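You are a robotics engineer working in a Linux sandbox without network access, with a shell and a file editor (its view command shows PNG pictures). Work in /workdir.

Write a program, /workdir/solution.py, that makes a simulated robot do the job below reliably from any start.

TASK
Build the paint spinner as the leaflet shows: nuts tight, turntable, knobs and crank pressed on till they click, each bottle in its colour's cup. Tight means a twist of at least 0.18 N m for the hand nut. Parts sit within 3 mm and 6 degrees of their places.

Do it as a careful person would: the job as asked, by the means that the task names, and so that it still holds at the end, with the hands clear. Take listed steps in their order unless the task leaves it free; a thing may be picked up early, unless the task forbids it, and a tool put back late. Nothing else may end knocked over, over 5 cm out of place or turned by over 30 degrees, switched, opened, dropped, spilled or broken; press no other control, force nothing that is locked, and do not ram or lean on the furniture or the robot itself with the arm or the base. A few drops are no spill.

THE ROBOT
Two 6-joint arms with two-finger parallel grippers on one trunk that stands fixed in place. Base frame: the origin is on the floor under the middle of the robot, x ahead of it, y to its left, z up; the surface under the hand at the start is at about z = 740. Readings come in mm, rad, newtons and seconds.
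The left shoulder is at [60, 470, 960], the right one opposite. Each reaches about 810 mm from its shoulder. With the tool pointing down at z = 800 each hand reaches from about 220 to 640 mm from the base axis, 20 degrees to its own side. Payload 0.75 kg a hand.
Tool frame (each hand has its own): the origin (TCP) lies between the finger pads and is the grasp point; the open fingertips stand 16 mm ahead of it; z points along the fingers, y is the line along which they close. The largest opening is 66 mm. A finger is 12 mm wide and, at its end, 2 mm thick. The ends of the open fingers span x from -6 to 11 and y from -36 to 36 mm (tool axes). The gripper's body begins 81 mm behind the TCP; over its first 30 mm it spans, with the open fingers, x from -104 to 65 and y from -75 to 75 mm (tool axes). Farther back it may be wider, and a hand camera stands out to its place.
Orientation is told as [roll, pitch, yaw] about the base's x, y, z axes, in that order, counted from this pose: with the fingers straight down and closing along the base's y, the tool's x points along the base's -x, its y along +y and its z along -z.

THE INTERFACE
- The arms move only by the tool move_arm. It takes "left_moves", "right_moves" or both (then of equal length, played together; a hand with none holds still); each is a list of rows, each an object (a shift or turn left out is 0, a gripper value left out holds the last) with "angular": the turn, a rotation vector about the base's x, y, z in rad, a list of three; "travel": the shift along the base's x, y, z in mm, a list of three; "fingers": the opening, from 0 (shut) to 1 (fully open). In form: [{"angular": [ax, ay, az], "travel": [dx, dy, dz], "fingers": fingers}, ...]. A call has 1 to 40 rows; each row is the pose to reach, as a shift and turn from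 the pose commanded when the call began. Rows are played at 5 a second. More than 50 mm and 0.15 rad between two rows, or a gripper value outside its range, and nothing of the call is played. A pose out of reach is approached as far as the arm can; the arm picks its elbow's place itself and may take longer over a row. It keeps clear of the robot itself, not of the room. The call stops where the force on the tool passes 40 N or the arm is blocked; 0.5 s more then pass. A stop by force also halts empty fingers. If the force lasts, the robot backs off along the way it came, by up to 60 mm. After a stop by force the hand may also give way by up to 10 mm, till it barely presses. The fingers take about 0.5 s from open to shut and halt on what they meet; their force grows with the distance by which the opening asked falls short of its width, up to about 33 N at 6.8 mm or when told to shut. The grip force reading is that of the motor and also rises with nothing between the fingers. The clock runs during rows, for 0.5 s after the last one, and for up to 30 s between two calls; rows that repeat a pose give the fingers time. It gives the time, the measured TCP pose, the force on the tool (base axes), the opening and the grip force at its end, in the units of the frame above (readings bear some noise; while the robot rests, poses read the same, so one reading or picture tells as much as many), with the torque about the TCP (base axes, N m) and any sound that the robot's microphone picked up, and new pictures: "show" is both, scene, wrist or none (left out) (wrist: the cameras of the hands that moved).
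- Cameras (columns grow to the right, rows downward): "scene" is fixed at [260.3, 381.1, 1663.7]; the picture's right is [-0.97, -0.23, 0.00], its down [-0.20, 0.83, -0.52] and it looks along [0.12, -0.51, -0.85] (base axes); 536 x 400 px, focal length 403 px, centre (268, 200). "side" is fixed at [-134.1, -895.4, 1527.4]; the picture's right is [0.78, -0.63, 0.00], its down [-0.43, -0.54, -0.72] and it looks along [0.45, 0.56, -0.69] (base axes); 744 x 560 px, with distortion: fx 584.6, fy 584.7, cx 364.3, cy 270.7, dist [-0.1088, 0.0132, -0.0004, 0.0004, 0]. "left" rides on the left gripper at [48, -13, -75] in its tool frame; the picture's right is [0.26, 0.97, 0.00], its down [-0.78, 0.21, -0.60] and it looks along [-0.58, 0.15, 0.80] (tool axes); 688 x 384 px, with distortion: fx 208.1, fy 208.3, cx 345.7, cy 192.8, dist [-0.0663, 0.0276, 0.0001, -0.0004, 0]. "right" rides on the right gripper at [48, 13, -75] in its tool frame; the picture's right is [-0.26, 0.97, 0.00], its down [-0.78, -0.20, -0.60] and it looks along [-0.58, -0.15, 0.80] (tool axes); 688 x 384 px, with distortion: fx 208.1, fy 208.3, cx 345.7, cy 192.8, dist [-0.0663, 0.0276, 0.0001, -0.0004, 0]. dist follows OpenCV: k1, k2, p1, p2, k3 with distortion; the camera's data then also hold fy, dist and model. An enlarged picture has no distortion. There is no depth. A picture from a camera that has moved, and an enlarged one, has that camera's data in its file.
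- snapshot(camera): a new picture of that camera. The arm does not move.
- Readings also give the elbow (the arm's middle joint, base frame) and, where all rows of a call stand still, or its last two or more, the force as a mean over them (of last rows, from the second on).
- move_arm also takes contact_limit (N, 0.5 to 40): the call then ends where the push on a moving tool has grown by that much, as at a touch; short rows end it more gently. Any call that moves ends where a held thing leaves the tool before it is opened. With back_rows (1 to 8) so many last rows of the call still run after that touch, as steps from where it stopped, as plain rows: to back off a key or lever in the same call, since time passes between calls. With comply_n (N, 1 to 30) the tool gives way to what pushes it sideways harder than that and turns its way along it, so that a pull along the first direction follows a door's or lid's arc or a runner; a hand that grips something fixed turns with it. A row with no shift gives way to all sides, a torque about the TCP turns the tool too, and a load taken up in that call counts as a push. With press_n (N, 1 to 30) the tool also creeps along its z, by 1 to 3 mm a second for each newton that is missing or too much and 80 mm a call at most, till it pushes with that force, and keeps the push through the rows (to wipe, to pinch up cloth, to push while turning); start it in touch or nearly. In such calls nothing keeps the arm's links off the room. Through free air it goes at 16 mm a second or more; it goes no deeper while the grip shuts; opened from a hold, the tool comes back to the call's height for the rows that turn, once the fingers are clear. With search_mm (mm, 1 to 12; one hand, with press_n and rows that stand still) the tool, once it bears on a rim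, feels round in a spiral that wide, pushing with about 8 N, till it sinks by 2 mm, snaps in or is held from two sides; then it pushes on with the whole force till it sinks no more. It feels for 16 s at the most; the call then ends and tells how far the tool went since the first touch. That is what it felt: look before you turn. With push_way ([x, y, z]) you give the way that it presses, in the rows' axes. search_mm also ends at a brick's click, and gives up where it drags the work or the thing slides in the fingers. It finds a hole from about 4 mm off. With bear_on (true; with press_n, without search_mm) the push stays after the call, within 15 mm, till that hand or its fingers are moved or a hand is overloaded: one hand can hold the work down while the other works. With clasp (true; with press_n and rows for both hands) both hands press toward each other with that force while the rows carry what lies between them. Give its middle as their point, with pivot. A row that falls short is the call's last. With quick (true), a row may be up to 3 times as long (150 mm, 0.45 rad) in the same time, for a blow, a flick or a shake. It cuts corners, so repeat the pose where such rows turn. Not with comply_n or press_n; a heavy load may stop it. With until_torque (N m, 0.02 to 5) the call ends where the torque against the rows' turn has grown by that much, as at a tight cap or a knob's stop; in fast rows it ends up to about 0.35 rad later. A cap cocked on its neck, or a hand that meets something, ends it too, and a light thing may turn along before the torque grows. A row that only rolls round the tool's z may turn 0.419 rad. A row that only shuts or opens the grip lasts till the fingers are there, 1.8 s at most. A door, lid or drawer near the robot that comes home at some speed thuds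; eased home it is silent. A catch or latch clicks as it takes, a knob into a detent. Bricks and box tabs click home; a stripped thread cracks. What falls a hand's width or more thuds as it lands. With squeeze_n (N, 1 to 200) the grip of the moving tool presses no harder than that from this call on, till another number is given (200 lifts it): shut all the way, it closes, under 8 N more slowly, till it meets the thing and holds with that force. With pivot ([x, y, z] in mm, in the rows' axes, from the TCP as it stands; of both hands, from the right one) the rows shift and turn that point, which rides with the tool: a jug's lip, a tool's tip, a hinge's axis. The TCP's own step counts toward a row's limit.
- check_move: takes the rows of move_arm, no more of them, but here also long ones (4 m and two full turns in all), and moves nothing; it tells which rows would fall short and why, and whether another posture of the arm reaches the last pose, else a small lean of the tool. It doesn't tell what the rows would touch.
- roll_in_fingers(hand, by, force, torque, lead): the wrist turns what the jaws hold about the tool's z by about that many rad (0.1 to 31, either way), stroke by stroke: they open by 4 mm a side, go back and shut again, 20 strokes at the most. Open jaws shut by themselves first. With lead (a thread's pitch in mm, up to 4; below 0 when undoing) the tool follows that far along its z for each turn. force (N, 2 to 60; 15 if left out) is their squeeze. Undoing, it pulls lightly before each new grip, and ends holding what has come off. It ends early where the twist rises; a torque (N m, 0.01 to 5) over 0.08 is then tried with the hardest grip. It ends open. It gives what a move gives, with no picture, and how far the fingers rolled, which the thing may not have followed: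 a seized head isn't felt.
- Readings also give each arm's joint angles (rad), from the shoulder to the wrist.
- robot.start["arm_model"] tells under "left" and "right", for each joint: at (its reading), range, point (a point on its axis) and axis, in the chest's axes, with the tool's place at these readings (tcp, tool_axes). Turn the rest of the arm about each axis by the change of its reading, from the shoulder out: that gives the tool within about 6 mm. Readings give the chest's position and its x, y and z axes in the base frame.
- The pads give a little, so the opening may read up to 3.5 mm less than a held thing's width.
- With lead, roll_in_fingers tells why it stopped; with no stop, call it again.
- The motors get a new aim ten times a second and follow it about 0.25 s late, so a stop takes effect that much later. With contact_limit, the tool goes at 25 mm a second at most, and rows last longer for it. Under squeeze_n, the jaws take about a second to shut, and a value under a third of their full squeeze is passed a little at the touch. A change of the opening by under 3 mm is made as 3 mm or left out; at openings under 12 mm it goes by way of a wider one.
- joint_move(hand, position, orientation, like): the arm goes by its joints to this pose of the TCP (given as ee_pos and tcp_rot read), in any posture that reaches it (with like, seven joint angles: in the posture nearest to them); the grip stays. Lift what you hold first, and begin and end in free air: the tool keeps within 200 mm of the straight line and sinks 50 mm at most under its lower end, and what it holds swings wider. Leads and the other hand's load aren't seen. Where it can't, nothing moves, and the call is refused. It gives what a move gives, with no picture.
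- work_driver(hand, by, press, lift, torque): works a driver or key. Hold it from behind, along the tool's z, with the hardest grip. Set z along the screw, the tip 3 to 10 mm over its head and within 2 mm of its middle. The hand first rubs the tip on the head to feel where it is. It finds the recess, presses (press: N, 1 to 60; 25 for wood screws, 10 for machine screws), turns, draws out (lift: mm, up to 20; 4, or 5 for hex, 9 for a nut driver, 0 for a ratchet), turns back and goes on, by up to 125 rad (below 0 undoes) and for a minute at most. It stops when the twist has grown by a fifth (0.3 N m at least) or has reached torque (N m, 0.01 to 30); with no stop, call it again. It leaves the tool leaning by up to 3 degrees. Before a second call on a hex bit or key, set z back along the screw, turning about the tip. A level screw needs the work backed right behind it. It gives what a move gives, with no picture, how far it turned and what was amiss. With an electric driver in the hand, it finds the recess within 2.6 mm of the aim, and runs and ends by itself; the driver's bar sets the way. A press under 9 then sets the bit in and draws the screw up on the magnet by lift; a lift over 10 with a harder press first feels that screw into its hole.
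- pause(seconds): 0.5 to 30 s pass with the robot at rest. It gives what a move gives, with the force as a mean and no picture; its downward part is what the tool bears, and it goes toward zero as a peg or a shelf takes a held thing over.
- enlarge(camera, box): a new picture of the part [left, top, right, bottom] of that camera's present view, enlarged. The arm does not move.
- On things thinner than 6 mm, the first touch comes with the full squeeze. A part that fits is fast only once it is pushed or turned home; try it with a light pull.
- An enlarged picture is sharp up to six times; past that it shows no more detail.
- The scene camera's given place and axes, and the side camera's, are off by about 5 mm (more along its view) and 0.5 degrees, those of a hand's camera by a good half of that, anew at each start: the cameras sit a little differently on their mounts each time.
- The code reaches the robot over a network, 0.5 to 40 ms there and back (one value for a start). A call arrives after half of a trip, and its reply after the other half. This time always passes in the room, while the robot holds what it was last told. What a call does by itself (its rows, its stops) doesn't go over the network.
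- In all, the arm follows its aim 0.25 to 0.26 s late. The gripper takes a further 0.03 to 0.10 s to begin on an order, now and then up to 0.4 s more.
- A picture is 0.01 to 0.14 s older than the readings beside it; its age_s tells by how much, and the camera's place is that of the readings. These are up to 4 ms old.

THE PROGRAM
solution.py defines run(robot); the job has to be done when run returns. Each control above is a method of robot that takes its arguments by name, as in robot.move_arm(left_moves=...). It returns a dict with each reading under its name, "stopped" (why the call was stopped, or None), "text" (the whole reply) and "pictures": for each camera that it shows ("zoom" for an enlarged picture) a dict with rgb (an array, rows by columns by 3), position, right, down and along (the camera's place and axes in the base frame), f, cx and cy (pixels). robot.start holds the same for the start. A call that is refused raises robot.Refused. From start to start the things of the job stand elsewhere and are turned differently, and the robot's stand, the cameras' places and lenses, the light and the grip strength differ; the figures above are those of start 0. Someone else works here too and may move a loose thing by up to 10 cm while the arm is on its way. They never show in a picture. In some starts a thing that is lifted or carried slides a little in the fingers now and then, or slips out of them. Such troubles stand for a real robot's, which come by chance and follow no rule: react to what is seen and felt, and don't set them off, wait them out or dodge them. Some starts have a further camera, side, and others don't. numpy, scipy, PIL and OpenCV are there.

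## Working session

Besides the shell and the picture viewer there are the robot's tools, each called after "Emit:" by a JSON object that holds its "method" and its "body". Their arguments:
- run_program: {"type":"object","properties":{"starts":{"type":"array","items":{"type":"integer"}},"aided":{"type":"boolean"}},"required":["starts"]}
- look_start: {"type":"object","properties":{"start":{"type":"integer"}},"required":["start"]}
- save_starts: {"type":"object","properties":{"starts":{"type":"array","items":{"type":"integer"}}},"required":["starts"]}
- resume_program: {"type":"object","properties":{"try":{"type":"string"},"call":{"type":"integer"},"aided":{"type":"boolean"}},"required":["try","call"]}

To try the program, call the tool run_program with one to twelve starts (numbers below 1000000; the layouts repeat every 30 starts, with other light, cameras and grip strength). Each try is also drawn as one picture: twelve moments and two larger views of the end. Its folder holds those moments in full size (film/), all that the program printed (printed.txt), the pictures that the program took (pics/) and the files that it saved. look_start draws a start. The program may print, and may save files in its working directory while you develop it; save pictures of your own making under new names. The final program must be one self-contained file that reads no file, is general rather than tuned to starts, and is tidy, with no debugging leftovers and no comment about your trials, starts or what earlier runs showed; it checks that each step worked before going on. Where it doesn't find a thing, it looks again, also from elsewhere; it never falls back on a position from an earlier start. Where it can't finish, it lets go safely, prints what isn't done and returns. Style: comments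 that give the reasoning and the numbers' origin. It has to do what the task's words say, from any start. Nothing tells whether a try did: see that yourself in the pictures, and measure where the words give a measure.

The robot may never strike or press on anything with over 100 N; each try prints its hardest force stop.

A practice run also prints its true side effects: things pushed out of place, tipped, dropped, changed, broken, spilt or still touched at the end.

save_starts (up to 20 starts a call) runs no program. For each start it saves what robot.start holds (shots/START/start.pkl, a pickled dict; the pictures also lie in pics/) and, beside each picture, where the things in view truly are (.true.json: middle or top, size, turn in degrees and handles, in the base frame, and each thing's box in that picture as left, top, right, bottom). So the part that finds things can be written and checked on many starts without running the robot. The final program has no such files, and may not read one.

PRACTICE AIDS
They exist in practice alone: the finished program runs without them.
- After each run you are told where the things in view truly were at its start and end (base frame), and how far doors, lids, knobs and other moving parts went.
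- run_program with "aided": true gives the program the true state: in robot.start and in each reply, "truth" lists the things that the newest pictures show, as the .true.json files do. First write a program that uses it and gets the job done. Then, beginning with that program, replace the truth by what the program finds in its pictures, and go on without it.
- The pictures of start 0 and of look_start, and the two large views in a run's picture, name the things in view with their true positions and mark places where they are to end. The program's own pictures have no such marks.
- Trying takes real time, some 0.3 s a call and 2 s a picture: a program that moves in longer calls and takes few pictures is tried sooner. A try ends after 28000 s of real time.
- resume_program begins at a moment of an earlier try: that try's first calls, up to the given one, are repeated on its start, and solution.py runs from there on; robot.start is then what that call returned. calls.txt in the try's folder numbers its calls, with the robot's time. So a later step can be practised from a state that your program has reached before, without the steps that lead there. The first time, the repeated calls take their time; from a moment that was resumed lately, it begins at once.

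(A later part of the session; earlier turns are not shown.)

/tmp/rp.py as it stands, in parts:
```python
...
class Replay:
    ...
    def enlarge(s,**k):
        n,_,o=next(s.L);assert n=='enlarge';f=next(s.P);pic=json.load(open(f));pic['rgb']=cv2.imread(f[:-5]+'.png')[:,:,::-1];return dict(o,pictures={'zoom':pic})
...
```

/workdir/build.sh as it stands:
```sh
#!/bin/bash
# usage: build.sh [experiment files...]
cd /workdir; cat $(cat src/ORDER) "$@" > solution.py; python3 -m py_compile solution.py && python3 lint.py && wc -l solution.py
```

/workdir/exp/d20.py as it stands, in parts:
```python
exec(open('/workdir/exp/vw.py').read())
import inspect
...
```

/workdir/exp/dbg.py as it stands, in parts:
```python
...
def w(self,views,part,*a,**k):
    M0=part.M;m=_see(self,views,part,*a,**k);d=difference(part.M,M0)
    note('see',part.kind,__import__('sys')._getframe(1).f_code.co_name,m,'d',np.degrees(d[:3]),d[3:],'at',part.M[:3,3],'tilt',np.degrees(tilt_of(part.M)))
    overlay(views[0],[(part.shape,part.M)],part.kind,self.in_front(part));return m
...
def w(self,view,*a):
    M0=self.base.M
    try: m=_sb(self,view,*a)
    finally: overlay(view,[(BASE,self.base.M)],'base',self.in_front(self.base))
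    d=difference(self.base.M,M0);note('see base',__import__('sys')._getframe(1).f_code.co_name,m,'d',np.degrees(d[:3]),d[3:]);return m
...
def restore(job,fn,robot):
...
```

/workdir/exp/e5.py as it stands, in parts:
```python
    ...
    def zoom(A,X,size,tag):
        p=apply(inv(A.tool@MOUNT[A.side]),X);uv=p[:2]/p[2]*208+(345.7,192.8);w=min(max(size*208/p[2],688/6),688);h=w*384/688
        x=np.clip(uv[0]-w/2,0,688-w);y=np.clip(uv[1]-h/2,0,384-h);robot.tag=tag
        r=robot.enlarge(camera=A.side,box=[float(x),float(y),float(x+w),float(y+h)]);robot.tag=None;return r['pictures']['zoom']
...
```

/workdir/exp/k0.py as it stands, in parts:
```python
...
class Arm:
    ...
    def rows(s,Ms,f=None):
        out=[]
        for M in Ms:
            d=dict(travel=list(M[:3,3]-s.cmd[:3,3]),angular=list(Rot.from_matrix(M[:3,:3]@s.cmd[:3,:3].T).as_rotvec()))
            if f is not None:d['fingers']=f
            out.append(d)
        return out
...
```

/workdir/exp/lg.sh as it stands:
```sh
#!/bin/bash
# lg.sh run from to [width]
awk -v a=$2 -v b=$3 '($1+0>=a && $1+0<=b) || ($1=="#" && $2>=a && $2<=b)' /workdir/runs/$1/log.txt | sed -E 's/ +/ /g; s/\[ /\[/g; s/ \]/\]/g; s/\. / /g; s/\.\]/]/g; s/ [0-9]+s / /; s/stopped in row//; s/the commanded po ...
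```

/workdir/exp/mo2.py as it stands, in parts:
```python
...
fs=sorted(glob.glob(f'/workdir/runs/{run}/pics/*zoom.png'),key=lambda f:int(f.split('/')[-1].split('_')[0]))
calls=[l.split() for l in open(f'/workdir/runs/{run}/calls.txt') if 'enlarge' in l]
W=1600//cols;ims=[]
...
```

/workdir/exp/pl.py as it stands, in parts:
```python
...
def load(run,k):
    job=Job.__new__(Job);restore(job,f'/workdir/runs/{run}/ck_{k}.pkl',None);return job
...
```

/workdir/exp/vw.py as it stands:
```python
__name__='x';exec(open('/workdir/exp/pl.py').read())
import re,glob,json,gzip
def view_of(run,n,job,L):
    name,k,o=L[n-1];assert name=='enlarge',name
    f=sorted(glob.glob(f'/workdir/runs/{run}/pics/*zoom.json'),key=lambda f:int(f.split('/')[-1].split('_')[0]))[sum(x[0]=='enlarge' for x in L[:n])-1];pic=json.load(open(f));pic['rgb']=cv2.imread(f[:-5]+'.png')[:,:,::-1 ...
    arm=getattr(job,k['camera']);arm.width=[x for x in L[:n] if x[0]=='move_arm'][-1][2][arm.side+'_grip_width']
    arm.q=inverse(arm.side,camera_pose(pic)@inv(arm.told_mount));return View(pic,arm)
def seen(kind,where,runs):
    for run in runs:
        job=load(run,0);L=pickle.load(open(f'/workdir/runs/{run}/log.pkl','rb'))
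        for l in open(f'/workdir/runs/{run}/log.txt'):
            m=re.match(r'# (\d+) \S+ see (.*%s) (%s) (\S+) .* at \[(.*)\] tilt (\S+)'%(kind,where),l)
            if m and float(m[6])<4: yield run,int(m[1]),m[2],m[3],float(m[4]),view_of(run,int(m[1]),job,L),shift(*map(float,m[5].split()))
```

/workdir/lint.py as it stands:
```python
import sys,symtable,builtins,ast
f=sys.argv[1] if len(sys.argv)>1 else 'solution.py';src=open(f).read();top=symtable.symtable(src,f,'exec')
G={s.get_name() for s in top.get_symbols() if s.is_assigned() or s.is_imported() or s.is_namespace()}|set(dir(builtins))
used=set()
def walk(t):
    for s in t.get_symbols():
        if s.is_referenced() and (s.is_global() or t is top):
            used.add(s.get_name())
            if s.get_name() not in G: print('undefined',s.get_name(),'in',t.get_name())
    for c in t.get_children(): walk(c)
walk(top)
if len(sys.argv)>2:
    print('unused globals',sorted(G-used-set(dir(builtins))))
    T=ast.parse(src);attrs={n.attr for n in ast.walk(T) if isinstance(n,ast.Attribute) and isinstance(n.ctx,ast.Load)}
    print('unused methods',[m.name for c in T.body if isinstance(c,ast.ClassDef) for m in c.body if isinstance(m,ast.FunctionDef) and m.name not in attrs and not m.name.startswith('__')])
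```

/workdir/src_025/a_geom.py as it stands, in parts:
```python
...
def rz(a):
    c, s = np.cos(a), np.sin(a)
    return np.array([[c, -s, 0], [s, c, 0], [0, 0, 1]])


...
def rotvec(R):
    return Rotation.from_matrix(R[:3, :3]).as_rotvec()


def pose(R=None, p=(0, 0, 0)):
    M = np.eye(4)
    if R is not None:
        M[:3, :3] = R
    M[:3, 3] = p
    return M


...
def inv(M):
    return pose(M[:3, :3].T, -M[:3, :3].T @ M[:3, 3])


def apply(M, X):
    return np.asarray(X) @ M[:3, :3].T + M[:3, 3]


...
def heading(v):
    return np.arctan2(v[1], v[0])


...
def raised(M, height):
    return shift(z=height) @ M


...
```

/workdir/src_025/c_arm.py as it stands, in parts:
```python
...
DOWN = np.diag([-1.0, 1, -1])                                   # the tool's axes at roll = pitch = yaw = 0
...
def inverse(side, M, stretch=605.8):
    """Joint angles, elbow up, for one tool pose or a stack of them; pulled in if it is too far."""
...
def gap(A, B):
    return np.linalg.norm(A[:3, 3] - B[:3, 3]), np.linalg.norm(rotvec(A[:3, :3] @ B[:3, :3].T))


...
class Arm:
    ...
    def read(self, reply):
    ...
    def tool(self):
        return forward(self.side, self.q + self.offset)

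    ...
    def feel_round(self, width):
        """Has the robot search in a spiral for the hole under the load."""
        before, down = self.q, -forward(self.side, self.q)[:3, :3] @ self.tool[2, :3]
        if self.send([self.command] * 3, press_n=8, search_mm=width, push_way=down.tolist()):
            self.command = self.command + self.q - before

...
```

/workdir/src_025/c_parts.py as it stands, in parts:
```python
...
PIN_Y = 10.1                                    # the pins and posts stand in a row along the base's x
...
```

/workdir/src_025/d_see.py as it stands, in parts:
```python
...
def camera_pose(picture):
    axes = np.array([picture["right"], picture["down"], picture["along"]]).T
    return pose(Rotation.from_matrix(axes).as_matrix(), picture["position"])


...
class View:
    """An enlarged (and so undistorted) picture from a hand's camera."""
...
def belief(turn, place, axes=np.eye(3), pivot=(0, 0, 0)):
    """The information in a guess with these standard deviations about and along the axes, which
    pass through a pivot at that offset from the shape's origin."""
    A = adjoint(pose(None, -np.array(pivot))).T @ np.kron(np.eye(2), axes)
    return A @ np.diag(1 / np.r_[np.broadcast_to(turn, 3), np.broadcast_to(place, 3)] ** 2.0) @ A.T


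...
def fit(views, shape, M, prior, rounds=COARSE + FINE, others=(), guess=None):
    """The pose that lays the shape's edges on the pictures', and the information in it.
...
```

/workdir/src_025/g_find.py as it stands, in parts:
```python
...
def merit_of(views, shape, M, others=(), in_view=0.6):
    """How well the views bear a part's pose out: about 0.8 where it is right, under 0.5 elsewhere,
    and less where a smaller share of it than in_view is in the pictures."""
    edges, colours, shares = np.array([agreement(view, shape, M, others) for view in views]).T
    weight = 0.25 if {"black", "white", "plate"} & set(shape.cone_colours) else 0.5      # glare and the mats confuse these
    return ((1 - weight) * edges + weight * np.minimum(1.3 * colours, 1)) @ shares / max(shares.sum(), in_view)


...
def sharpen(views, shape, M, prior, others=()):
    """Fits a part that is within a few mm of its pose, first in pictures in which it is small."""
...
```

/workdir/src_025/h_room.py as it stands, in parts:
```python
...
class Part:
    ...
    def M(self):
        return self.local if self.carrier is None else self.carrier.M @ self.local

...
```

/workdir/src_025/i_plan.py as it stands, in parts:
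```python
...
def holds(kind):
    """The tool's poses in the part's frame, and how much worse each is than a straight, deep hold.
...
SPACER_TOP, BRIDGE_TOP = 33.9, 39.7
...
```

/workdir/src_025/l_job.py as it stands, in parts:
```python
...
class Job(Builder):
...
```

View /workdir/runs/026_start311/film.png

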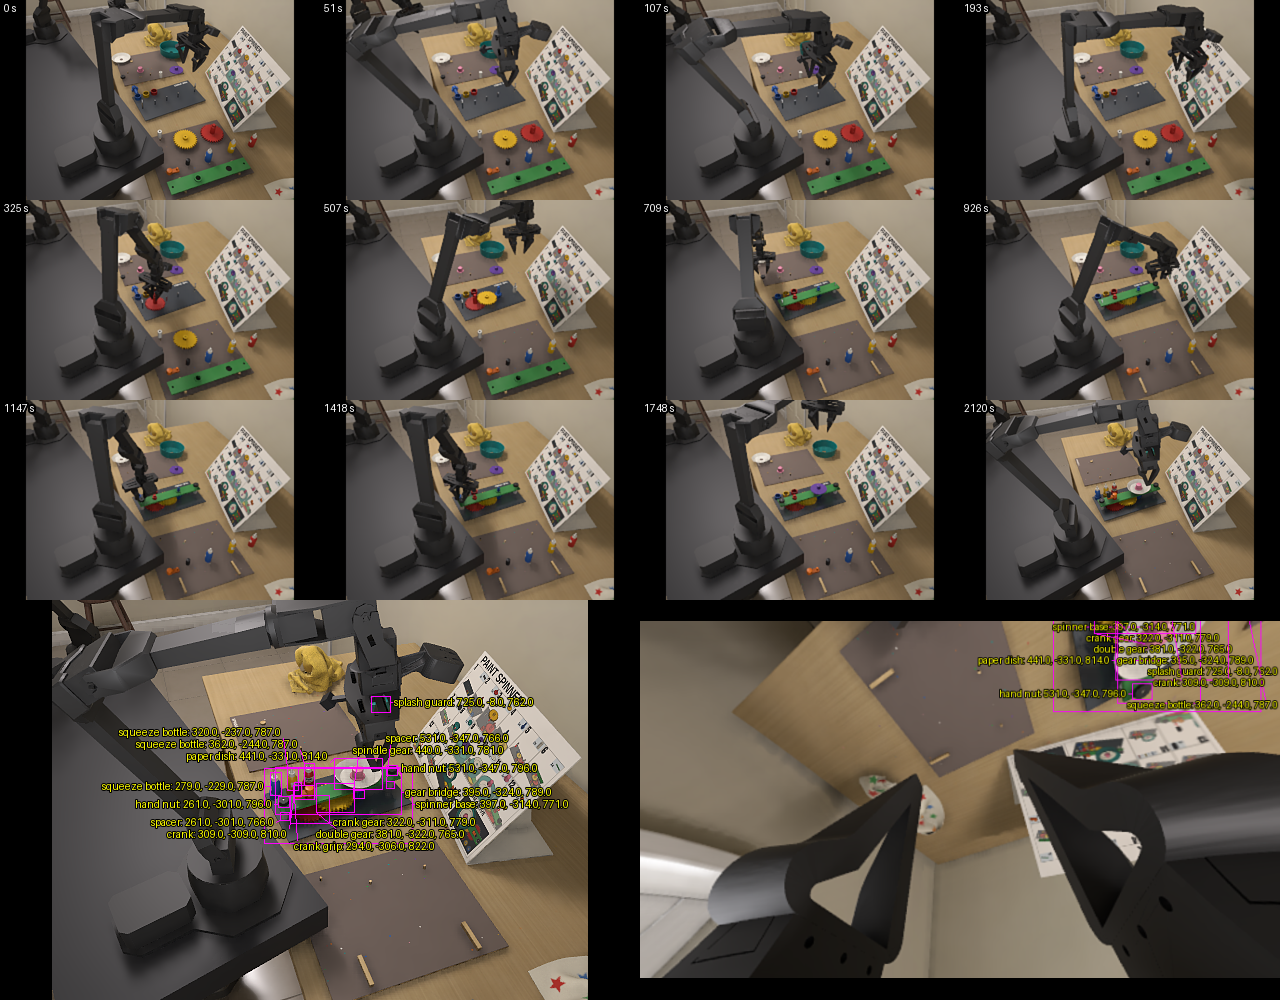

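```bash
cd /workdir && exp/lg.sh 026_start311 371 434 330 80
```

```text
# 371 seen on seat 0.97 [-0.11 0.11 1.21] [0.1 0.12 0] [0.97]
# 371 CHECKPOINT 5
372 r travel<look_from_above r6 [-3.5 -3.4 120.7] p[264.8 -306.1 922.5] F[1 -1 -2] M[0.08 -0.08 -0.01] w39.8 g0 
373 r swing_to<travel r16 [-14 -407.7 -0.9] p[248.5 -706.1 924] F[3 -2 0] M[0.1 0.02 0.02] w65.8 g0 
# 374 see bridge inspect 0.96 d [3.86 -0.06 -0.33] [-4.12 5.96 10.85] at [279.89 -728.17 752.78] tilt 5.51
# 374 plan bridge 0.49 right 0.09 0.00 [-21 0 11] None
375 r swing_to<travel r25 [14.9 -17.4 -4.3] p[260.9 -722.4 923.7] F[-2 4 -1] M[-0.05 0.01 0] w54.9 g0 
376 r travel<grasp r7 [-2.5 2 -126.8] p[260.3 -723.4 802.9] F[1 -0 2] M[0.12 0.08 -0.01] w54.9 g0 
# 377 see bridge grasp 0.98 d [-0.03 0.13 0.02] [1.83 0.58 1.05] at [281.17 -726.46 756.55] tilt 0.16
378 r approach<grasp r1 [1.8 3.5 -3.3] p[260.5 -721.8 799.1] F[2 -2 2] M[0.1 0.13 0.02] w54.9 g0 
379 r approach<grasp r5 [0.6 1 -9.6] p[260.9 -719.6 788.8] F[0 -0 2] M[0.06 0.1 0] w54.9 g0 
380 r approach<grasp r1 [4.3 -9.6 23.7] p[259.5 -721.2 797.6] F[-0 1 -4] M[-0.13 -0.09 0] w54.9 g0 
381 r approach<grasp r5 [-3.7 8.4 -21] p[262.1 -720.7 792.2] F[1 -1 2] M[0.1 0.06 -0.06] w54.9 g0 
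382 r grasp<take r7 [-1.9 -1 -24.7] p[259.7 -719 766.2] F[-0 0 2] M[0.1 0.06 0.01] w54.9 g0 
383 r fingers<grasp r1 [0 0 0] p[260.7 -720.4 766] F[1 -0 3] M[0.1 0.26 -0.04] w45.1 g34 {'squeeze_n': 33} 
384 r take<fetch r5 [3.2 -3.9 17.6] p[259.4 -719 772.2] F[1 -1 -4] M[-0.13 -0.08 0] w45.1 g33 
385 r take<fetch r3 [3.6 -4.5 25] p[261.1 -721.5 794.9] F[-1 1 -4] M[-0.08 -0.04 -0.03] w45.1 g33 
# 386 see bridge check_load 0.95 d [0.05 -0.04 -0.42] [1.69 0.2 0.13] at [283.14 -726.96 785.87] tilt 0.22
387 r travel<bring_over r5 [-2.9 2.6 85.1] p[261.7 -722.8 879.9] F[0 -0 -4] M[-0.12 -0.06 0.04] w45.1 g34 
388 r swing_to<travel r6 [-54.9 66.9 -8.4] p[210.4 -658 880.3] F[3 -3 -1] M[0.12 0.1 0.02] w45.1 g33 
389 r swing_to<travel r33 [159.4 379.4 -2.6] p[371.4 -290.8 878] F[-4 -2 -0] M[0 -0.03 0.01] w45.1 g33 
390 r swing_to<travel r8 [102.8 60.9 2] p[476.6 -230.1 877.3] F[-5 -3 -1] M[0.11 -0.12 -0.02] w45.1 g33 
# 392 see base see_host 0.74 d [0.14 -0.07 0.11] [0.12 -1.09 -0.17]
# 393 see bridge check_load 0.92 d [-0.22 0.06 -0] [0.29 -0.12 -0.29] at [454.2 -227.16 867.88] tilt 0.42
394 r swing_to<travel r7 [-55.7 -102.9 6.6] p[420.3 -329.1 876.9] F[5 2 -2] M[-0.09 0.08 0.01] w45.1 g33 
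395 r travel<bring_over r2 [-2.3 -0.9 -52.9] p[420 -329.2 839.5] F[1 0 1] M[-0.06 0.11 0.01] w45.1 g33 
# 396 see bridge check_load 0.92 d [0.03 -0.01 -0.01] [-0.01 0 0.02] at [397.63 -326.17 829.89] tilt 0.37
397 r approach<bring_over r1 [5.9 0.6 -0.2] p[420 -330.5 836.2] F[-3 -0 0] M[0.01 0.1 -0.02] w45.1 g33 
398 r approach<bring_over r5 [-4.1 -2 -13.5] p[421.3 -332.1 824.5] F[1 1 1] M[-0.04 0.13 0.02] w45.1 g33 
399 r approach<bring_over r1 [6.4 5.4 28.3] p[420.6 -332.3 834.1] F[-1 -0 -4] M[0.06 -0.11 -0.03] w45.1 g33 
400 r approach<bring_over r5 [-7 -1.7 -24.8] p[421.4 -329.6 827.9] F[1 0 1] M[-0.12 0.13 0] w45.1 g32 
401 r approach<bring_over r1 [7.5 0.1 24.9] p[419.9 -330.5 832.8] F[-0 -1 -4] M[0.01 -0.14 0.01] w45.1 g33 
402 r approach<bring_over r4 [-6.3 -3.4 -23.5] p[423.4 -331.7 828.6] F[1 1 1] M[-0.05 0.06 0.04] w45.1 g33 
# 402 over [2.36 -0.74 35.65] [0.15 -0.14 -0.13]
403 r sink<work_in r5 [-2.9 2.1 -7] p[420.1 -329.7 822.1] F[1 0 1] M[-0.05 0.1 -0.03] w45.1 g33 
404 r sink<work_in r5 [1.5 -2.4 -7] p[420.4 -331.3 816.3] F[1 1 1] M[-0.04 0.1 -0.02] w45.1 g33 
405 r sink<work_in r5 [2.7 3.1 -5.4] p[419 -331.4 807] F[-3 -1 1] M[-0.01 0.13 0.02] w45.1 g33 
406 r sink<work_in r5 [-2.4 -2.9 -9.9] p[420.3 -330.9 799.1] F[-1 0 1] M[-0.04 0.11 -0.05] w45.1 g33 
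407 r sink<work_in r5 [0.7 0.1 -7] p[421 -330.7 796.5] F[-6 -2 22] M[-0.09 0.35 -0.03] w45.1 g33 
# 407 sunk 3.55 [-0 0.28]
408 r feel_round<work_in r3 [0 0 0] p[419.6 -331.6 791.8] F[-1 1 9] M[-0.01 0.28 -0.02] w45.1 g33 {'press_n': 8, 'search_mm': 3} the right tool went since the first touch: [-0.9, -0.9, -4.7]
# 408 searched -1.17
409 r fingers<let_go r1 [0 0 0] p[414.4 -338.7 788.3] F[4 3 1] M[0.05 -0.07 -0.04] w65.1 g0 
410 r let_go<insert r6 [2.9 -3.2 41.9] p[408.7 -344.9 813.7] F[3 2 -9] M[-0.11 -0.09 -0.08] w65.2 g0 
411 r let_go<insert r4 [3 3.6 -13.1] p[414.8 -341.7 817] F[-4 -1 -1] M[-0.07 0.16 0.01] w65.1 g0 
412 r travel<look_from_above r8 [-3.7 -1.8 164.5] p[415.2 -341.8 966.6] F[-0 0 -3] M[-0.02 -0.12 -0.01] w65.1 g0 
413 r swing_to<travel r8 [-59.8 -17.1 -6.4] p[357.8 -357.2 969.9] F[5 2 1] M[-0.03 0.15 -0.02] w65.1 g0 
# 414 see base height_seen 0.82 d [-0.03 0.37 -0.13] [-0.32 -0.12 -0.5]
# 415 seen on seat 0.90 [-0.27 -1.23 11.47] [0.98 3.67 0.93] [0.83 0.83 0.83 0.77 0.8 0.77 0.79 0.85 0.76 0.81 0.89 0.75 0.81 0.9 0.75 0.81 0.84 0.78 0.8 0.8 0.78 0.65 0.65 0.65]
416 r swing_to<travel r8 [66.8 25.1 -3.2] p[421.7 -333.3 973.6] F[-5 -1 -2] M[-0.01 -0.11 0.01] w55.0 g0 
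417 r travel<grasp r7 [-2.4 0.4 -137.3] p[421.7 -334.3 840.6] F[1 1 1] M[-0.04 0.09 0] w55.0 g0 
# 418 see bridge grasp 0.94 d [0.85 -0.58 -0.09] [-0.4 0.04 -1.4] at [397.84 -329.07 792.96] tilt 3.92
419 r approach<grasp r1 [-0.1 0.3 -7.9] p[420.8 -332.9 832.9] F[1 0 2] M[-0.08 0.1 0] w55.0 g0 
420 r approach<grasp r5 [0.3 0.3 -10.2] p[420.3 -332.1 819.6] F[-2 -1 1] M[-0.04 0.11 0.05] w55.0 g0 
421 r grasp<bring_home r6 [0.8 -0.1 -18.9] p[423.8 -332.1 802.5] F[1 0 2] M[-0.03 0.12 -0.02] w55.0 g0 
422 r fingers<grasp r1 [0 0 0] p[423.7 -332.1 802.4] F[0 0 3] M[-0.02 0.03 -0.05] w45.1 g33 
423 r sink<work_in r5 [-0 -0.2 -7.1] p[424.1 -332.1 802.2] F[-5 -3 18] M[-0.12 0.29 -0.02] w45.1 g33 
# 423 sunk 11.26 [0.4 -0.01]
424 r feel_round<work_in r3 [0 0 0] p[423 -330.8 795.1] F[-1 -2 10] M[-0.08 -0.17 -0.03] w45.1 g33 {'press_n': 8, 'search_mm': 3}  3 (right hand): it sank and bears again, or is held from two sides; the commanded pose is now t the right tool went since the first touch: [-0.8, 1.4, -7.1]
# 424 searched 4.18
425 r feel_round<work_in r3 [0 0 0] p[423.8 -331.6 793] F[-1 0 10] M[-0.09 -0.07 0.02] w45.1 g33 {'press_n': 8, 'search_mm': 3}  3 (right hand): it sank and bears again, or is held from two sides; the commanded pose is now t the right tool went since the first touch: [0.8, -0.8, -2.4]
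# 425 searched 2.04
426 r feel_round<work_in r3 [0 0 0] p[421.9 -330.7 792.2] F[1 -3 10] M[-0.09 -0.22 0.31] w45.1 g33 {'press_n': 8, 'search_mm': 3} the right tool went since the first touch: [-1.9, 0.8, -0.8]
# 426 searched 1.26
# 427 see bridge check_load 0.92 d [-0.2 -3.17 -0.51] [0.18 0.67 0.98] at [396.25 -327.06 783.31] tilt 1.96
428 r fingers<let_go r1 [0 0 0] p[421.9 -330.6 792.3] F[-0 0 0] M[-0.04 -0.02 0] w65.1 g0 
429 r let_go<bring_home r6 [5 0 35.8] p[413.8 -322 809.1] F[-1 -0 -3] M[0.03 -0.11 0.01] w65.1 g0 
430 r let_go<bring_home r4 [4.2 -11.2 5.2] p[421.4 -330.3 817.6] F[5 2 -1] M[-0.04 0.13 -0.03] w65.1 g0 
431 r travel<look_from_above r8 [-2.9 -1.2 155.5] p[421.3 -331.6 968.8] F[0 0 -3] M[0.04 -0.08 0.03] w65.1 g0 
432 r swing_to<travel r8 [-67.2 -24.4 -7.6] p[356.7 -354.5 970] F[5 2 1] M[-0.05 0.13 -0.03] w65.1 g0 
# 433 see base height_seen 0.81 d [-0.21 -0.25 -0.19] [-0.23 0.19 -0.86]
# 434 seen on seat 0.96 [-0.65 0.37 0.42] [0.26 -0.28 0.24] [0.96 0.96 0.96 0.91 0.89 0.91 0.88 0.82 0.79 0.74 0.84 0.71 0.63 0.81 0.56 0.6 0.78 0.55 0.56 0.58 0.52 0.48 0.47 0.48]
# 434 CHECKPOINT 6
```

```bash
cd /workdir && cat > exp/e9.py <<'E'
def run(robot):
    job=Job.__new__(Job);restore(job,'/workdir/runs/026_start311/ck_5.pkl',robot)
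    for a in job.arms: a.read(robot.start);a.command=a.q.copy()
    arm=job.right
    def show(tag):
        print(tag,arm.tool[:3,3],np.degrees(rotvec(arm.tool[:3,:3]@DOWN)),arm.force,arm.moment,arm.width,arm.reply.get('stopped'),arm.reply.get('heard'),[l for l in arm.reply['text'].split('\n') if 'went' in l])
        ims=[]
        for cam in ('scene','side'):
            try: p=robot.snapshot(camera=cam)['pictures'][cam]
            except Exception: continue
            X=np.array([395,-325,790.])-p['position'];z=X@p['along'];u=p['cx']+p['f']*(X@p['right'])/z;v=p['cy']+p['f']*(X@p['down'])/z;r=190*p['f']/z
            ims.append(cv2.resize(robot.enlarge(camera=cam,box=[u-r,v-0.7*r,u+r,v+0.7*r])['pictures']['zoom']['rgb'],(640,448)))
        ims.append(cv2.resize(robot.snapshot(camera='right')['pictures']['right']['rgb'],(640,448)))
        return np.hstack(ims)[:,:,::-1]
    a=show('before');arm.feel_round(3) if 0 else None
    try: arm.feel_round(3)
    except Mishap as m: print(m)
    b=show('after');cv2.imwrite('/workdir/v/a.jpg' if 0 else 'look.jpg',np.vstack([a,b]))
E
./build.sh exp/dbg.py exp/e9.py; grep "^408 " runs/026_start311/log.txt; python3 - <<'E'
import glob,re,numpy as np
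out=[]
for f in sorted(glob.glob('/workdir/runs/02[046]_*/log.txt')+glob.glob('/workdir/runs/019_*/log.txt')):
    L=[l for l in open(f)];ck=None;prev=None;rows=[]
    for l in L:
        if 'CHECKPOINT' in l: ck=l.split()[-1]
        if l[0].isdigit() and ' p[' in l:
            p=np.array(re.search(r' p\[(.*?)\]',l)[1].split(),float);rows.append((ck,l,p,float(l.split()[1][:-1])))
    for z,a,b,c in zip(rows,rows[1:],rows[2:],rows[3:]):
        if 'feel_round' in a[1] and 'fingers<let_go' in b[1]:
            out.append((np.linalg.norm((b[2]-a[2])[:2]),np.linalg.norm((c[2]-a[2])[:2]),f.split('/')[-2],a[0],a[1].split()[0],'stopped' in a[1],a[3]-z[3]))
for s in (True,False):
    d=np.array([o[:2] for o in out if o[5]==s]);print(s,len(d),np.percentile(d,[50,90,100],axis=0).T.round(1))
for o in sorted(out)[::-1][:10]: print(o)
E
```

```text
2635 solution.py
408 628s r feel_round<work_in r3 [0. 0. 0.] p[ 419.6 -331.6  791.8] F[-1.  1.  9.] M[-0.01  0.28 -0.02] w45.1 g33 {'press_n': 8, 'search_mm': 3}  the right tool went since the first touch: [-0.9, -0.9, -4.7]
True 117 [[0.3 1.  2.3]
 [0.8 1.7 2.9]]
False 14 [[ 0.6  4.1  8.8]
 [ 5.5 11.  17.2]]
(np.float64(8.800568163476719), np.float64(17.195929750961405), '026_start311', '5', '408', False, 17.0)
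(np.float64(4.701063709417265), np.float64(8.676981041814015), '019_start71', '5', '398', False, 16.0)
(np.float64(2.5455844122715874), np.float64(8.999999999999977), '024_start95', '5', '369', False, 16.0)
(np.float64(2.3323807579381435), np.float64(2.3537204591879752), '019_start82', '4', '304', True, 11.0)
(np.float64(1.8027756377319946), np.float64(5.821511831131165), '024_start98', '6', '354', False, 17.0)
(np.float64(1.7691806012954525), np.float64(2.3430749027719613), '020_start156', '7', '855', False, 18.0)
(np.float64(1.456021977856138), np.float64(2.5000000000000298), '020_start112', '5', '344', False, 16.0)
(np.float64(1.3892443989449363), np.float64(0.8544003745317478), '019_start78', '5', '339', True, 14.0)
(np.float64(1.2369316876853416), np.float64(1.3038404810405466), '019_start74', '6', '388', True, 3.0)
(np.float64(1.2206555615733636), np.float64(0.4123105625617357), '020_start97', '1', '174', True, 5.0)
```

Emit:
{"method": "resume_program", "body": {"try": "025_start311", "call": 427}}

```text
start 311: the program ran to its end; ended at 706 s after 11 calls; force stops 0; side effects: spinner bridge is still touched; picture: runs/027_start311/film.png
truly, at the start (base frame, mm): spinner base middle [399.0, -311.0, 771.0], turned 172.0 degrees; crank gear middle [426.0, -584.0, 776.0], turned -104.0 degrees; double gear middle [310.0, -555.0, 762.0], turned -104.0 degrees; spindle gear middle [291.0, -184.0, 756.0], turned -15.0 degrees; spacer middle [461.0, -146.0, 763.0], turned -6.0 degrees; spacer middle [240.0, -478.0, 763.0], turned -150.0 degrees; gear bridge middle [288.0, -723.0, 762.0], turned -14.0 degrees; splash guard middle [651.0, 20.0, 767.0], turned -110.0 degrees; paper dish middle [362.0, 123.0, 753.0], turned 32.0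 degrees; squeeze bottle middle [521.0, -708.0, 778.0], turned -150.0 degrees; squeeze bottle middle [429.0, -685.0, 783.0], turned 3.0 degrees; squeeze bottle middle [329.0, -668.0, 783.0], turned -179.0 degrees; hand nut middle [290.0, -44.0, 753.0], turned 66.0 degrees; hand nut middle [201.0, -537.0, 753.0], turned 76.0 degrees; crank middle [193.0, -636.0, 756.0], turned -18.0 degrees; crank grip middle [257.0, -639.0, 760.0], turned 76.0 degrees
truly, at the end (base frame, mm): spinner base middle [400.0, -311.0, 771.0], turned 172.0 degrees; crank gear middle [324.0, -310.0, 779.0], turned -23.0 degrees; double gear middle [383.0, -318.0, 765.0], turned -30.0 degrees; spindle gear middle [443.0, -326.0, 781.0], turned 22.0 degrees; spacer middle [534.0, -341.0, 766.0], turned 33.0 degrees; spacer middle [263.0, -301.0, 766.0], turned -141.0 degrees; gear bridge middle [399.0, -318.0, 803.0], turned 171.0 degrees; splash guard middle [651.0, 20.0, 767.0], turned -110.0 degrees; paper dish middle [362.0, 123.0, 753.0], turned 32.0 degrees; squeeze bottle middle [521.0, -708.0, 778.0], turned -150.0 degrees; squeeze bottle middle [428.0, -684.0, 783.0], turned 3.0 degrees; squeeze bottle middle [328.0, -667.0, 783.0], turned -179.0 degrees; hand nut middle [290.0, -44.0, 753.0], turned 66.0 degrees; hand nut middle [199.0, -537.0, 753.0], turned 76.0 degrees; crank middle [192.0, -636.0, 756.0], turned -18.0 degrees; crank grip middle [256.0, -639.0, 760.0], turned 76.0 degrees
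before [ 419.11 -329.98  815.67] [ -0.69 -10.73 169.69] [-1.89  0.15 12.53] [-0.02  0.09  0.07] 45.0 None None []
after [ 415.64 -328.18  806.57] [ -0.99 -10.28 169.94] [-1.95  0.43  9.19] [-0.02 -0.19  0.01] 43.6 stopped in row 3 (right hand): it sank and bears again, or is held from two sides; the commanded pose is now the measured one None ['the right tool went since the first touch: [-3.5, 1.5, -9.2]']
```

View /workdir/runs/027_start311/look.jpg

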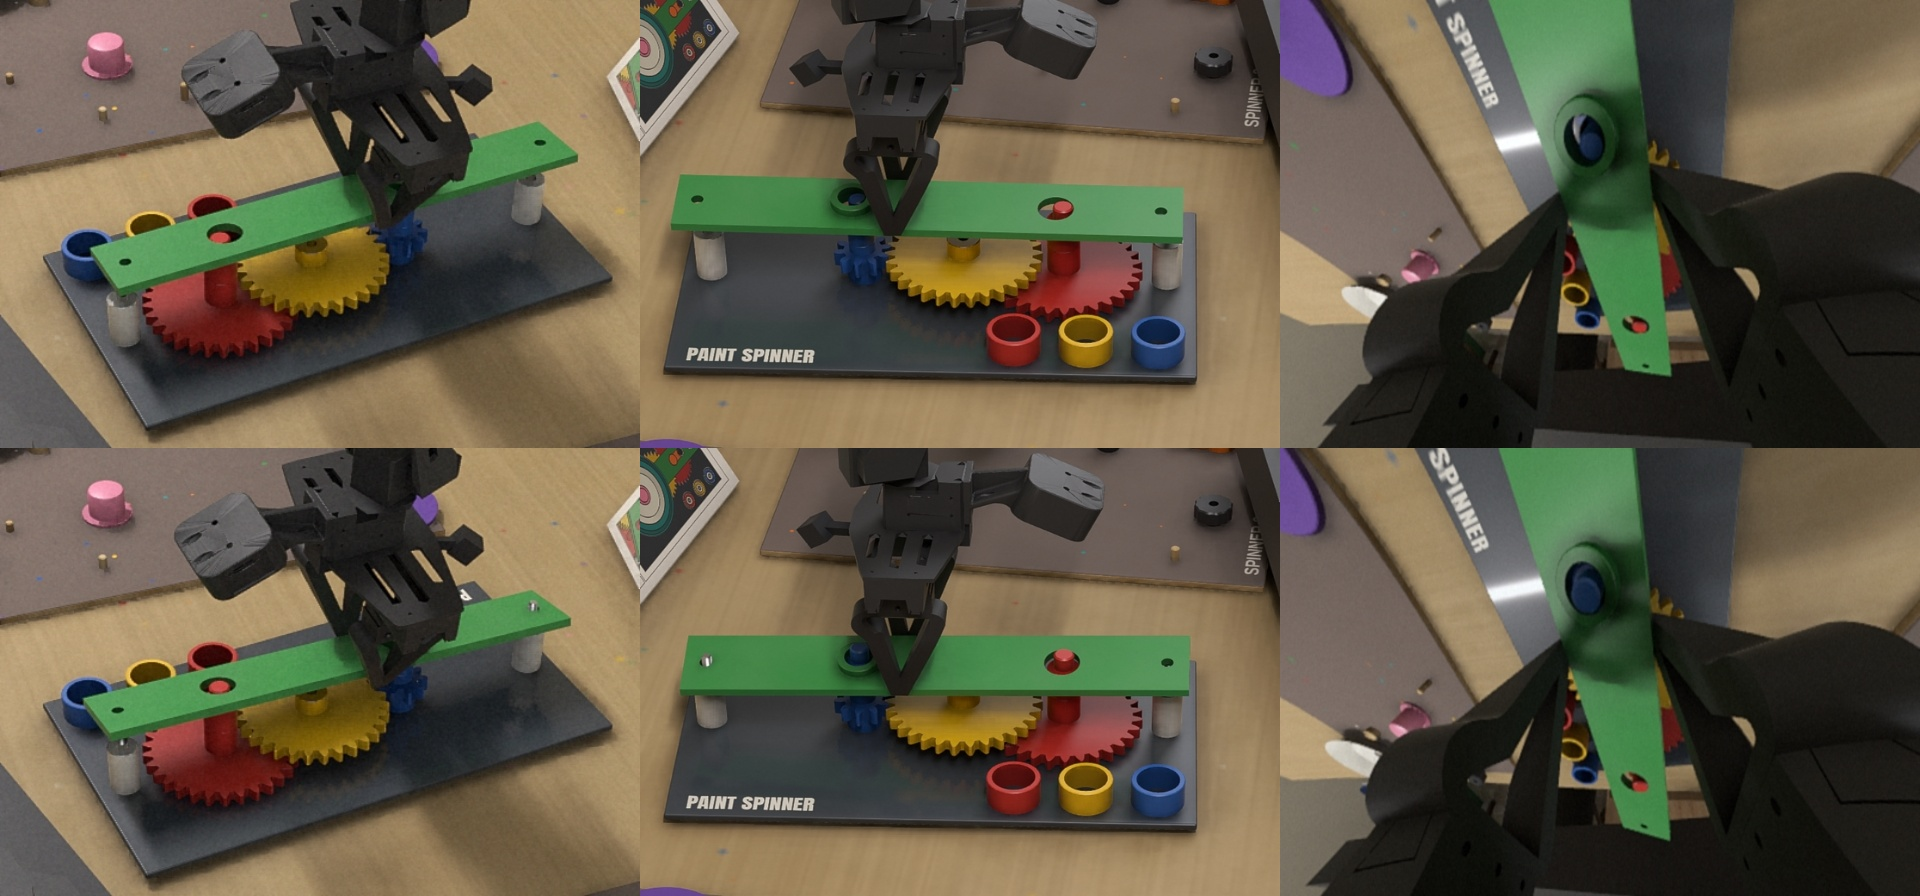

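```bash
cd /workdir && python3 - <<'E'
import glob,re,numpy as np
for f in sorted(glob.glob('/workdir/runs/02[046]_*/log.txt')+glob.glob('/workdir/runs/01[789]_*/log.txt')):
    ck=None;s='';plan=''
    for l in open(f):
        if 'CHECKPOINT' in l: ck=l.split()[-1]
        if ck!='5': continue
        if ' plan bridge' in l: w=re.sub(r'[\[\]]',' ',l).split();plan=f'{w[6][0]} lean {float(w[8]):.0f} x{float(w[9]):.0f} z{float(w[11]):.0f}'
        if ' over ' in l: w=re.sub(r'[\[\]]',' ',l).split();s+=f' over({float(w[4]):.1f},{float(w[5]):.1f},{float(w[9]):.1f})'
        if ' sunk ' in l: w=re.sub(r'[\[\]]',' ',l).split();s+=f' sunk {float(w[4]):.0f}({float(w[5]):.1f},{float(w[6]):.1f})'
        if ' searched ' in l: s+=f' >{float(l.split()[-1]):.0f}'
        if 'feel_round' in l: s+=' '+re.search(r' (w[\d.]+)',l)[1]+(re.search(r'touch: (\[.*?\])',l) or ['',''])[1].replace(' ','')
    if re.search(r'sunk (1\d|2\d)',s): print(f.split('/')[-2].replace('start',''),plan,s)
E
```

```text
017_31 r lean 0 x1 z11  over(0.1,0.5,0.4) sunk 16(1.0,0.1) w45.2[2.0,0.3,-13.5] >2 w45.2[-0.1,0.5,-0.8] >-1
017_35 r lean 0 x31 z11  over(-2.8,-1.3,-0.1) sunk 20(0.5,0.6) w45.1[-2.8,-0.1,-10.2] >10 w45.1[0.1,0.1,-6.4] >4 w45.1[-0.7,-0.9,-4.6] >-1
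017_38 r lean 0 x51 z11  over(-0.4,-0.0,-0.0) sunk 21(3.0,1.8) w45.2[-2.7,-0.5,-13.5] >7 w45.2[-0.6,-1.1,-5.9] >1
017_42 r lean 0 x1 z11  over(0.6,0.3,-0.1) sunk 13(1.4,0.4) w45.1[-0.7,-0.5,-12.5] >0
017_45 r lean 10 x-23 z12  over(0.1,-0.6,0.2) sunk 20(0.2,-0.3) w45.0[-0.3,-1.5,-17.4] >3 w45.0[-1.2,0.0,-2.6] >0
017_49 r lean 10 x3 z12  over(0.7,-0.7,-0.2) sunk 21(2.0,1.4) w45.2[-2.7,-1.9,-16.3] >4 w45.2[-0.1,0.0,-1.0] >4
018_57 r lean 0 x1 z11  over(0.0,0.5,0.2) sunk 21(-0.5,0.2) w45.2[0.5,-1.8,-9.8] >11 w45.2[0.6,-0.5,-10.7] >0
018_62 r lean 0 x1 z11  over(-0.0,-0.5,-0.1) sunk 23(0.7,0.7) w45.1[-0.8,-0.3,-9.3] >11 w45.1[0.7,1.7,-10.9] >0
018_66 r lean 10 x-1 z12  over(0.2,-0.6,-0.2) sunk 12(0.2,-0.4) w45.2[0.3,1.1,-11.7] >0
018_80 r lean 20 x-16 z12  over(-1.9,-1.0,-0.0) sunk 20(0.6,1.1) w45.1[-0.1,-2.7,-20.4] >-0
019_67 r lean 0 x-1 z11  over(0.8,0.9,0.0) sunk 22(0.8,1.0) w45.1[0.1,-3.2,-18.5] >2 w45.1[-0.1,0.6,-2.2] >-0
019_71 r lean 0 x-21 z11  over(0.7,-0.2,0.1) sunk 12(1.1,-0.5) w45.2[0.3,-0.8,-2.0] >10 w45.2[0.6,-0.1,-0.7] >10
019_78 r lean 0 x1 z13  over(0.3,-0.6,0.1) sunk 20(0.4,-0.2) w45.1[-0.5,-0.6,-15.8] >5 w45.1[-0.8,-0.9,-0.3] >5
019_82 r lean 10 x3 z12  over(0.4,0.6,0.1) sunk 18(0.4,0.8) w45.3[-2.3,-1.4,-1.1] >17 over(0.5,0.1,0.1) sunk 21(1.3,0.9) w45.3[-2.3,-0.7,-16.4] >4 w45.3[-0.9,-1.5,-3.7] >1
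019_92 r lean 0 x1 z11  over(-0.5,-0.6,0.1) sunk 22(1.0,0.9) w45.1[-2.8,0.9,-18.6] >2 w45.1[0.2,-0.1,-2.5] >-0
019_96 r lean 10 x-1 z12  over(-0.5,-0.2,0.2) sunk 22(2.4,1.7) w45.1[-1.7,-2.3,-10.2] >11 w45.1[-0.3,1.1,-10.5] >0
020_104 r lean 0 x1 z11  over(1.4,0.9,0.1) sunk 19(1.2,-0.4) w45.1[-0.2,0.0,-19.4] >-0
020_111 r lean 0 x51 z17  over(-0.4,0.6,0.1) sunk 21(0.1,-0.9) w45.2[0.2,3.3,-16.2] >4 w45.2[-0.1,-0.4,-4.4] >0
024_164 r lean 0 x1 z11  over(-0.4,-0.5,-0.1) sunk 19(0.4,0.4) w45.1[-0.2,-0.9,-19.5] >-1
024_263 r lean 20 x-3 z13  over(0.5,-0.4,0.1) sunk 20(1.2,0.7) w45.2[-2.9,0.7,-20.5] >-0
024_94 r lean 0 x1 z11  over(-0.1,0.5,-0.0) sunk 20(1.3,0.8) w45.1[-0.8,-0.7,-16.0] >4 w45.1[-0.3,-0.1,-4.4] >-1
026_311 r lean 0 x-21 z11  over(2.4,-0.7,-0.1) sunk 4(-0.0,0.3) w45.1[-0.9,-0.9,-4.7] >-1 sunk 11(0.4,-0.0) w45.1[-0.8,1.4,-7.1] >4 w45.1[0.8,-0.8,-2.4] >2 w45.1[-1.9,0.8,-0.8] >1
```

```bash
cd /workdir && cat > exp/d22.py <<'E'
exec(open('/workdir/exp/vw.py').read())
def tview(run,n,arm,width):
    ns=[int(l.split()[0]) for l in open(f'/workdir/runs/{run}/calls.txt') if 'enlarge' in l]
    f=sorted(glob.glob(f'/workdir/runs/{run}/pics/*zoom.json'),key=lambda f:int(f.split('/')[-1].split('_')[0]))[ns.index(n)];pic=json.load(open(f));pic['rgb']=cv2.imread(f[:-5]+'.png')[:,:,::-1]
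    arm.width=width;arm.q=inverse(arm.side,camera_pose(pic)@inv(arm.told_mount));return View(pic,arm)
if len(sys.argv)==1:
    job=load('026_start311',5);arm=job.right;p=[p for p in job.parts if p.kind=='bridge'][0];sh=p.shape
    v=tview('025_start311',375,arm,55);M=pose(rz(heading(p.M[:3,0])),(281,-726,756.5))
    for _ in range(2): M=sharpen([v],sh,fit([v],sh,M,belief(0.1,8))[0],belief(0.05,5))
    print('lying',M[:3,3],merit_of([v],sh,M,(),0.2),'tool',arm.tool[:3,3])
    G,_=holds('bridge');N=inv(M)@raised(arm.tool,-35);g=min(G,key=lambda g:gap(g,N)[0]+100*gap(g,N)[1]);print('hold',g[:3,3],'tip',apply(g,(0,0,16)));loc=inv(g)
    for n in (384,391,394,405,408,416,419):
        v=tview('025_start311',n,arm,45.1);M=arm.tool@loc
        for _ in range(2): M=sharpen([v],sh,fit([v],sh,M,belief(0.1,5))[0],belief(0.05,4))
        loc=inv(arm.tool)@M;print(n,round(merit_of([v],sh,M,(),0.2),2),'tips',apply(inv(loc),[(0,-22.5,16),(0,22.5,16)]).ravel(),'bridge',M[:3,3],np.degrees(heading(M[:3,0])).round(2),np.degrees(M[2,:2]))
    print(job.base.M[:3,3],np.degrees(heading(job.base.M[:3,0])),apply(job.base.M,(0,PIN_Y,SPACER_TOP)))
E
python3 exp/d22.py
```

```text
lying [ 278.52 -725.48  756.34] 0.9670133999570759 tool [ 270.1  -715.79  803.18]
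hold [-19.    0.   12.9] tip [-19.    0.   -3.1]
384 0.81 tips [-18.77 -22.81   1.06 -18.64  21.77  -5.07] bridge [ 281.96 -728.66  781.8 ] -14.92 [-0.22 -1.6 ]
391 0.87 tips [-12.62 -22.93   0.76 -12.42  21.4   -6.98] bridge [ 405.87 -397.    873.5 ] 171.27 [-0.08  6.51]
394 0.92 tips [-13.96 -23.08   0.5  -13.8   21.24  -7.3 ] bridge [ 402.58 -328.18  830.9 ] 171.33 [0.   5.67]
405 0.91 tips [-15.14 -23.55  -1.02 -14.15  20.66  -9.31] bridge [ 402.88 -326.83  804.18] 167.99 [-0.33  6.34]
408 0.91 tips [-15.03 -23.59  -1.14 -14.05  20.67  -9.16] bridge [ 411.18 -339.68  840.14] 166.39 [-0.72  6.18]
416 0.85 tips [-11.09 -23.65   0.58 -10.43  20.01 -10.3 ] bridge [ 440.28 -268.78  875.72] 170.6 [-0.12  8.47]
419 0.91 tips [-14.74 -23.48   0.49 -14.11  20.48  -9.12] bridge [ 405.53 -326.71  830.14] 170.3 [-0.02  6.16]
[ 400.07 -316.62  749.67] 171.20800379955182 [ 398.53 -326.61  783.56]
```

```bash
cd /workdir && cat > exp/d23.py <<'E'
import sys;sys.argv.append('x')
exec(open('/workdir/exp/d22.py').read())
job=load('026_start311',5);arm=job.right
for n in (372,375,384,394):
    v=tview('025_start311',n,arm,55);print(n,'hand roll',np.degrees(np.arcsin(arm.tool[2,1])).round(1),end='; ')
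print()
for f in sorted(glob.glob('/workdir/runs/02[046]_*/log.txt')+glob.glob('/workdir/runs/01[89]_*/log.txt')):
    s='';roll=0
    for l in open(f):
        w=re.sub(r'[\[\]]',' ',l).split()
        if 'found bridge' in l: s+=f' found {float(w[-1]):.0f}/{float(w[-2]):.0f}'
        if 'see bridge inspect' in l or 'see bridge grasp' in l: s+=f' {w[5]} {float(w[-1]):.1f}/{float(w[-3]):.0f}'
        if 'plan bridge' in l: s+=f' plan {float(w[7]):.1f}'
        if 'see bridge check_load' in l: s+=f' h{np.hypot(float(w[8]),float(w[9])):.1f}'
    if max(map(float,re.findall(r'(?:inspect |grasp | h)([\d.]+)',s)),default=0)>2.5: print(f.split('/')[-2].replace('start',''),s[:150])
E
python3 exp/d23.py; for r in runs/01[789]_* runs/02[046]_*; do awk -v r=${r#runs/} '/^# .* see .* (inspect|grasp) /{x=$0; gsub(/[][]/," ",x); n=split(x,w," "); m=w[n-13]; d=sqrt(w[n-8]^2+w[n-7]^2); if (m<0.5||d>22) {k=w[5]; if (n==21) k=k w[6]; if (k!=last) s=s" "k"@"w[3]; last=k}} END{if (s) printf "%s:%s; ", r, s}' $r/log.txt; done | sed 's/start//g'
```

```text
372 hand roll -0.2; 375 hand roll -11.2; 384 hand roll -9.4; 394 hand roll -4.3; 
018_54  found 2/763 inspect 4.0/757 plan 0.1 grasp 0.5/758 h0.7 h0.2 h0.2
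018_55  found 5/751 inspect 4.2/752 plan 0.1 grasp 0.3/754 h0.2 h0.1 h0.1
018_56  found 3/763 inspect 3.4/757 plan 0.1 grasp 0.4/756 h0.4 h0.1 h0.1
018_81  found 21/755 inspect 20.9/748 plan 20.9 grasp 21.1/748 h0.4 inspect 19.3/746 plan 19.3 grasp 20.1/747 h0.7 h0.2 h0.1
019_67  found 19/761 inspect 18.7/755 plan 18.7 grasp 19.3/755 h0.7 h0.3 h0.1
019_71  found 5/762 inspect 3.6/756 plan 0.1 grasp 0.3/757 h0.3 h0.1 h0.1 h4.3
019_82  found 3/760 inspect 1.0/754 plan 0.0 grasp 0.2/753 h0.1 h0.2 h0.1 h0.3 h0.0 h0.1 inspect 0.9/754 plan 0.0 grasp 0.3/753 h0.5 h0.3 h0.2 h3.6
020_111  found 22/755 inspect 21.1/748 plan 21.1 grasp 20.9/748 h1.2 h0.2 h0.2
020_112  found 1/760 inspect 0.0/755 plan 0.0 grasp 0.3/754 h0.3 h0.2 h0.0 h4.3
020_156  found 1/763 inspect 1.3/759 plan 0.1 grasp 0.3/758 h0.2 h0.1 h0.3 h3.6
020_60  found 2/762 inspect 3.2/757 plan 0.1 grasp 0.8/757 h0.2 h0.3 h0.3
020_97  found 20/761 inspect 18.6/756 plan 18.6 grasp 19.5/754 h0.4 h0.3 h0.1 h0.4
024_102  found 2/762 inspect 2.7/758 plan 0.1 grasp 0.6/758 h0.1 h0.2 h0.0
024_105  found 4/762 inspect 4.4/757 plan 0.1 grasp 0.3/758 h0.4 h0.3 h0.3
024_91  found 2/763 inspect 2.7/757 plan 0.1 grasp 0.4/757 h0.5 h0.7 h0.1
024_95  found 4/762 inspect 3.4/758 plan 0.1 grasp 0.1/756 h0.3 h0.3 h0.2 h1.5
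024_98  found 5/761 inspect 3.5/756 plan 0.1 grasp 0.7/758 h2.4 h0.2 h0.1
026_311  found 9/748 inspect 5.5/753 plan 0.1 grasp 0.2/757 h0.1 h0.2 h0.0 grasp 3.9/793 h3.2
017_42: spacer@326s; 017_43: knob@1623s; 017_45: knob@1513s; 017_49: nut@935s; 018_54: spindle@291s; 018_55: knob@1689s; 018_62: knob@1740s; 018_66: spacer@405s nut@1042s grip@1842s; 018_83: spacer@567s; 019_113: crankgear@228s; 019_74: dish@1964s knob@2027s; 019_92: nut@909s; 020_104: dish@1861s; 020_109: nut@657s; 020_156: spindle@346s; 020_99: spacer@431s; 024_103: nut@1093s; 024_153: spacer@426s; 024_164: crank@2053s; 024_263: nut@980s; 024_91: nut@484s; 024_95: spacer@411s; 026_302: grip@1862s; 026_311: guard@1479s; 
```

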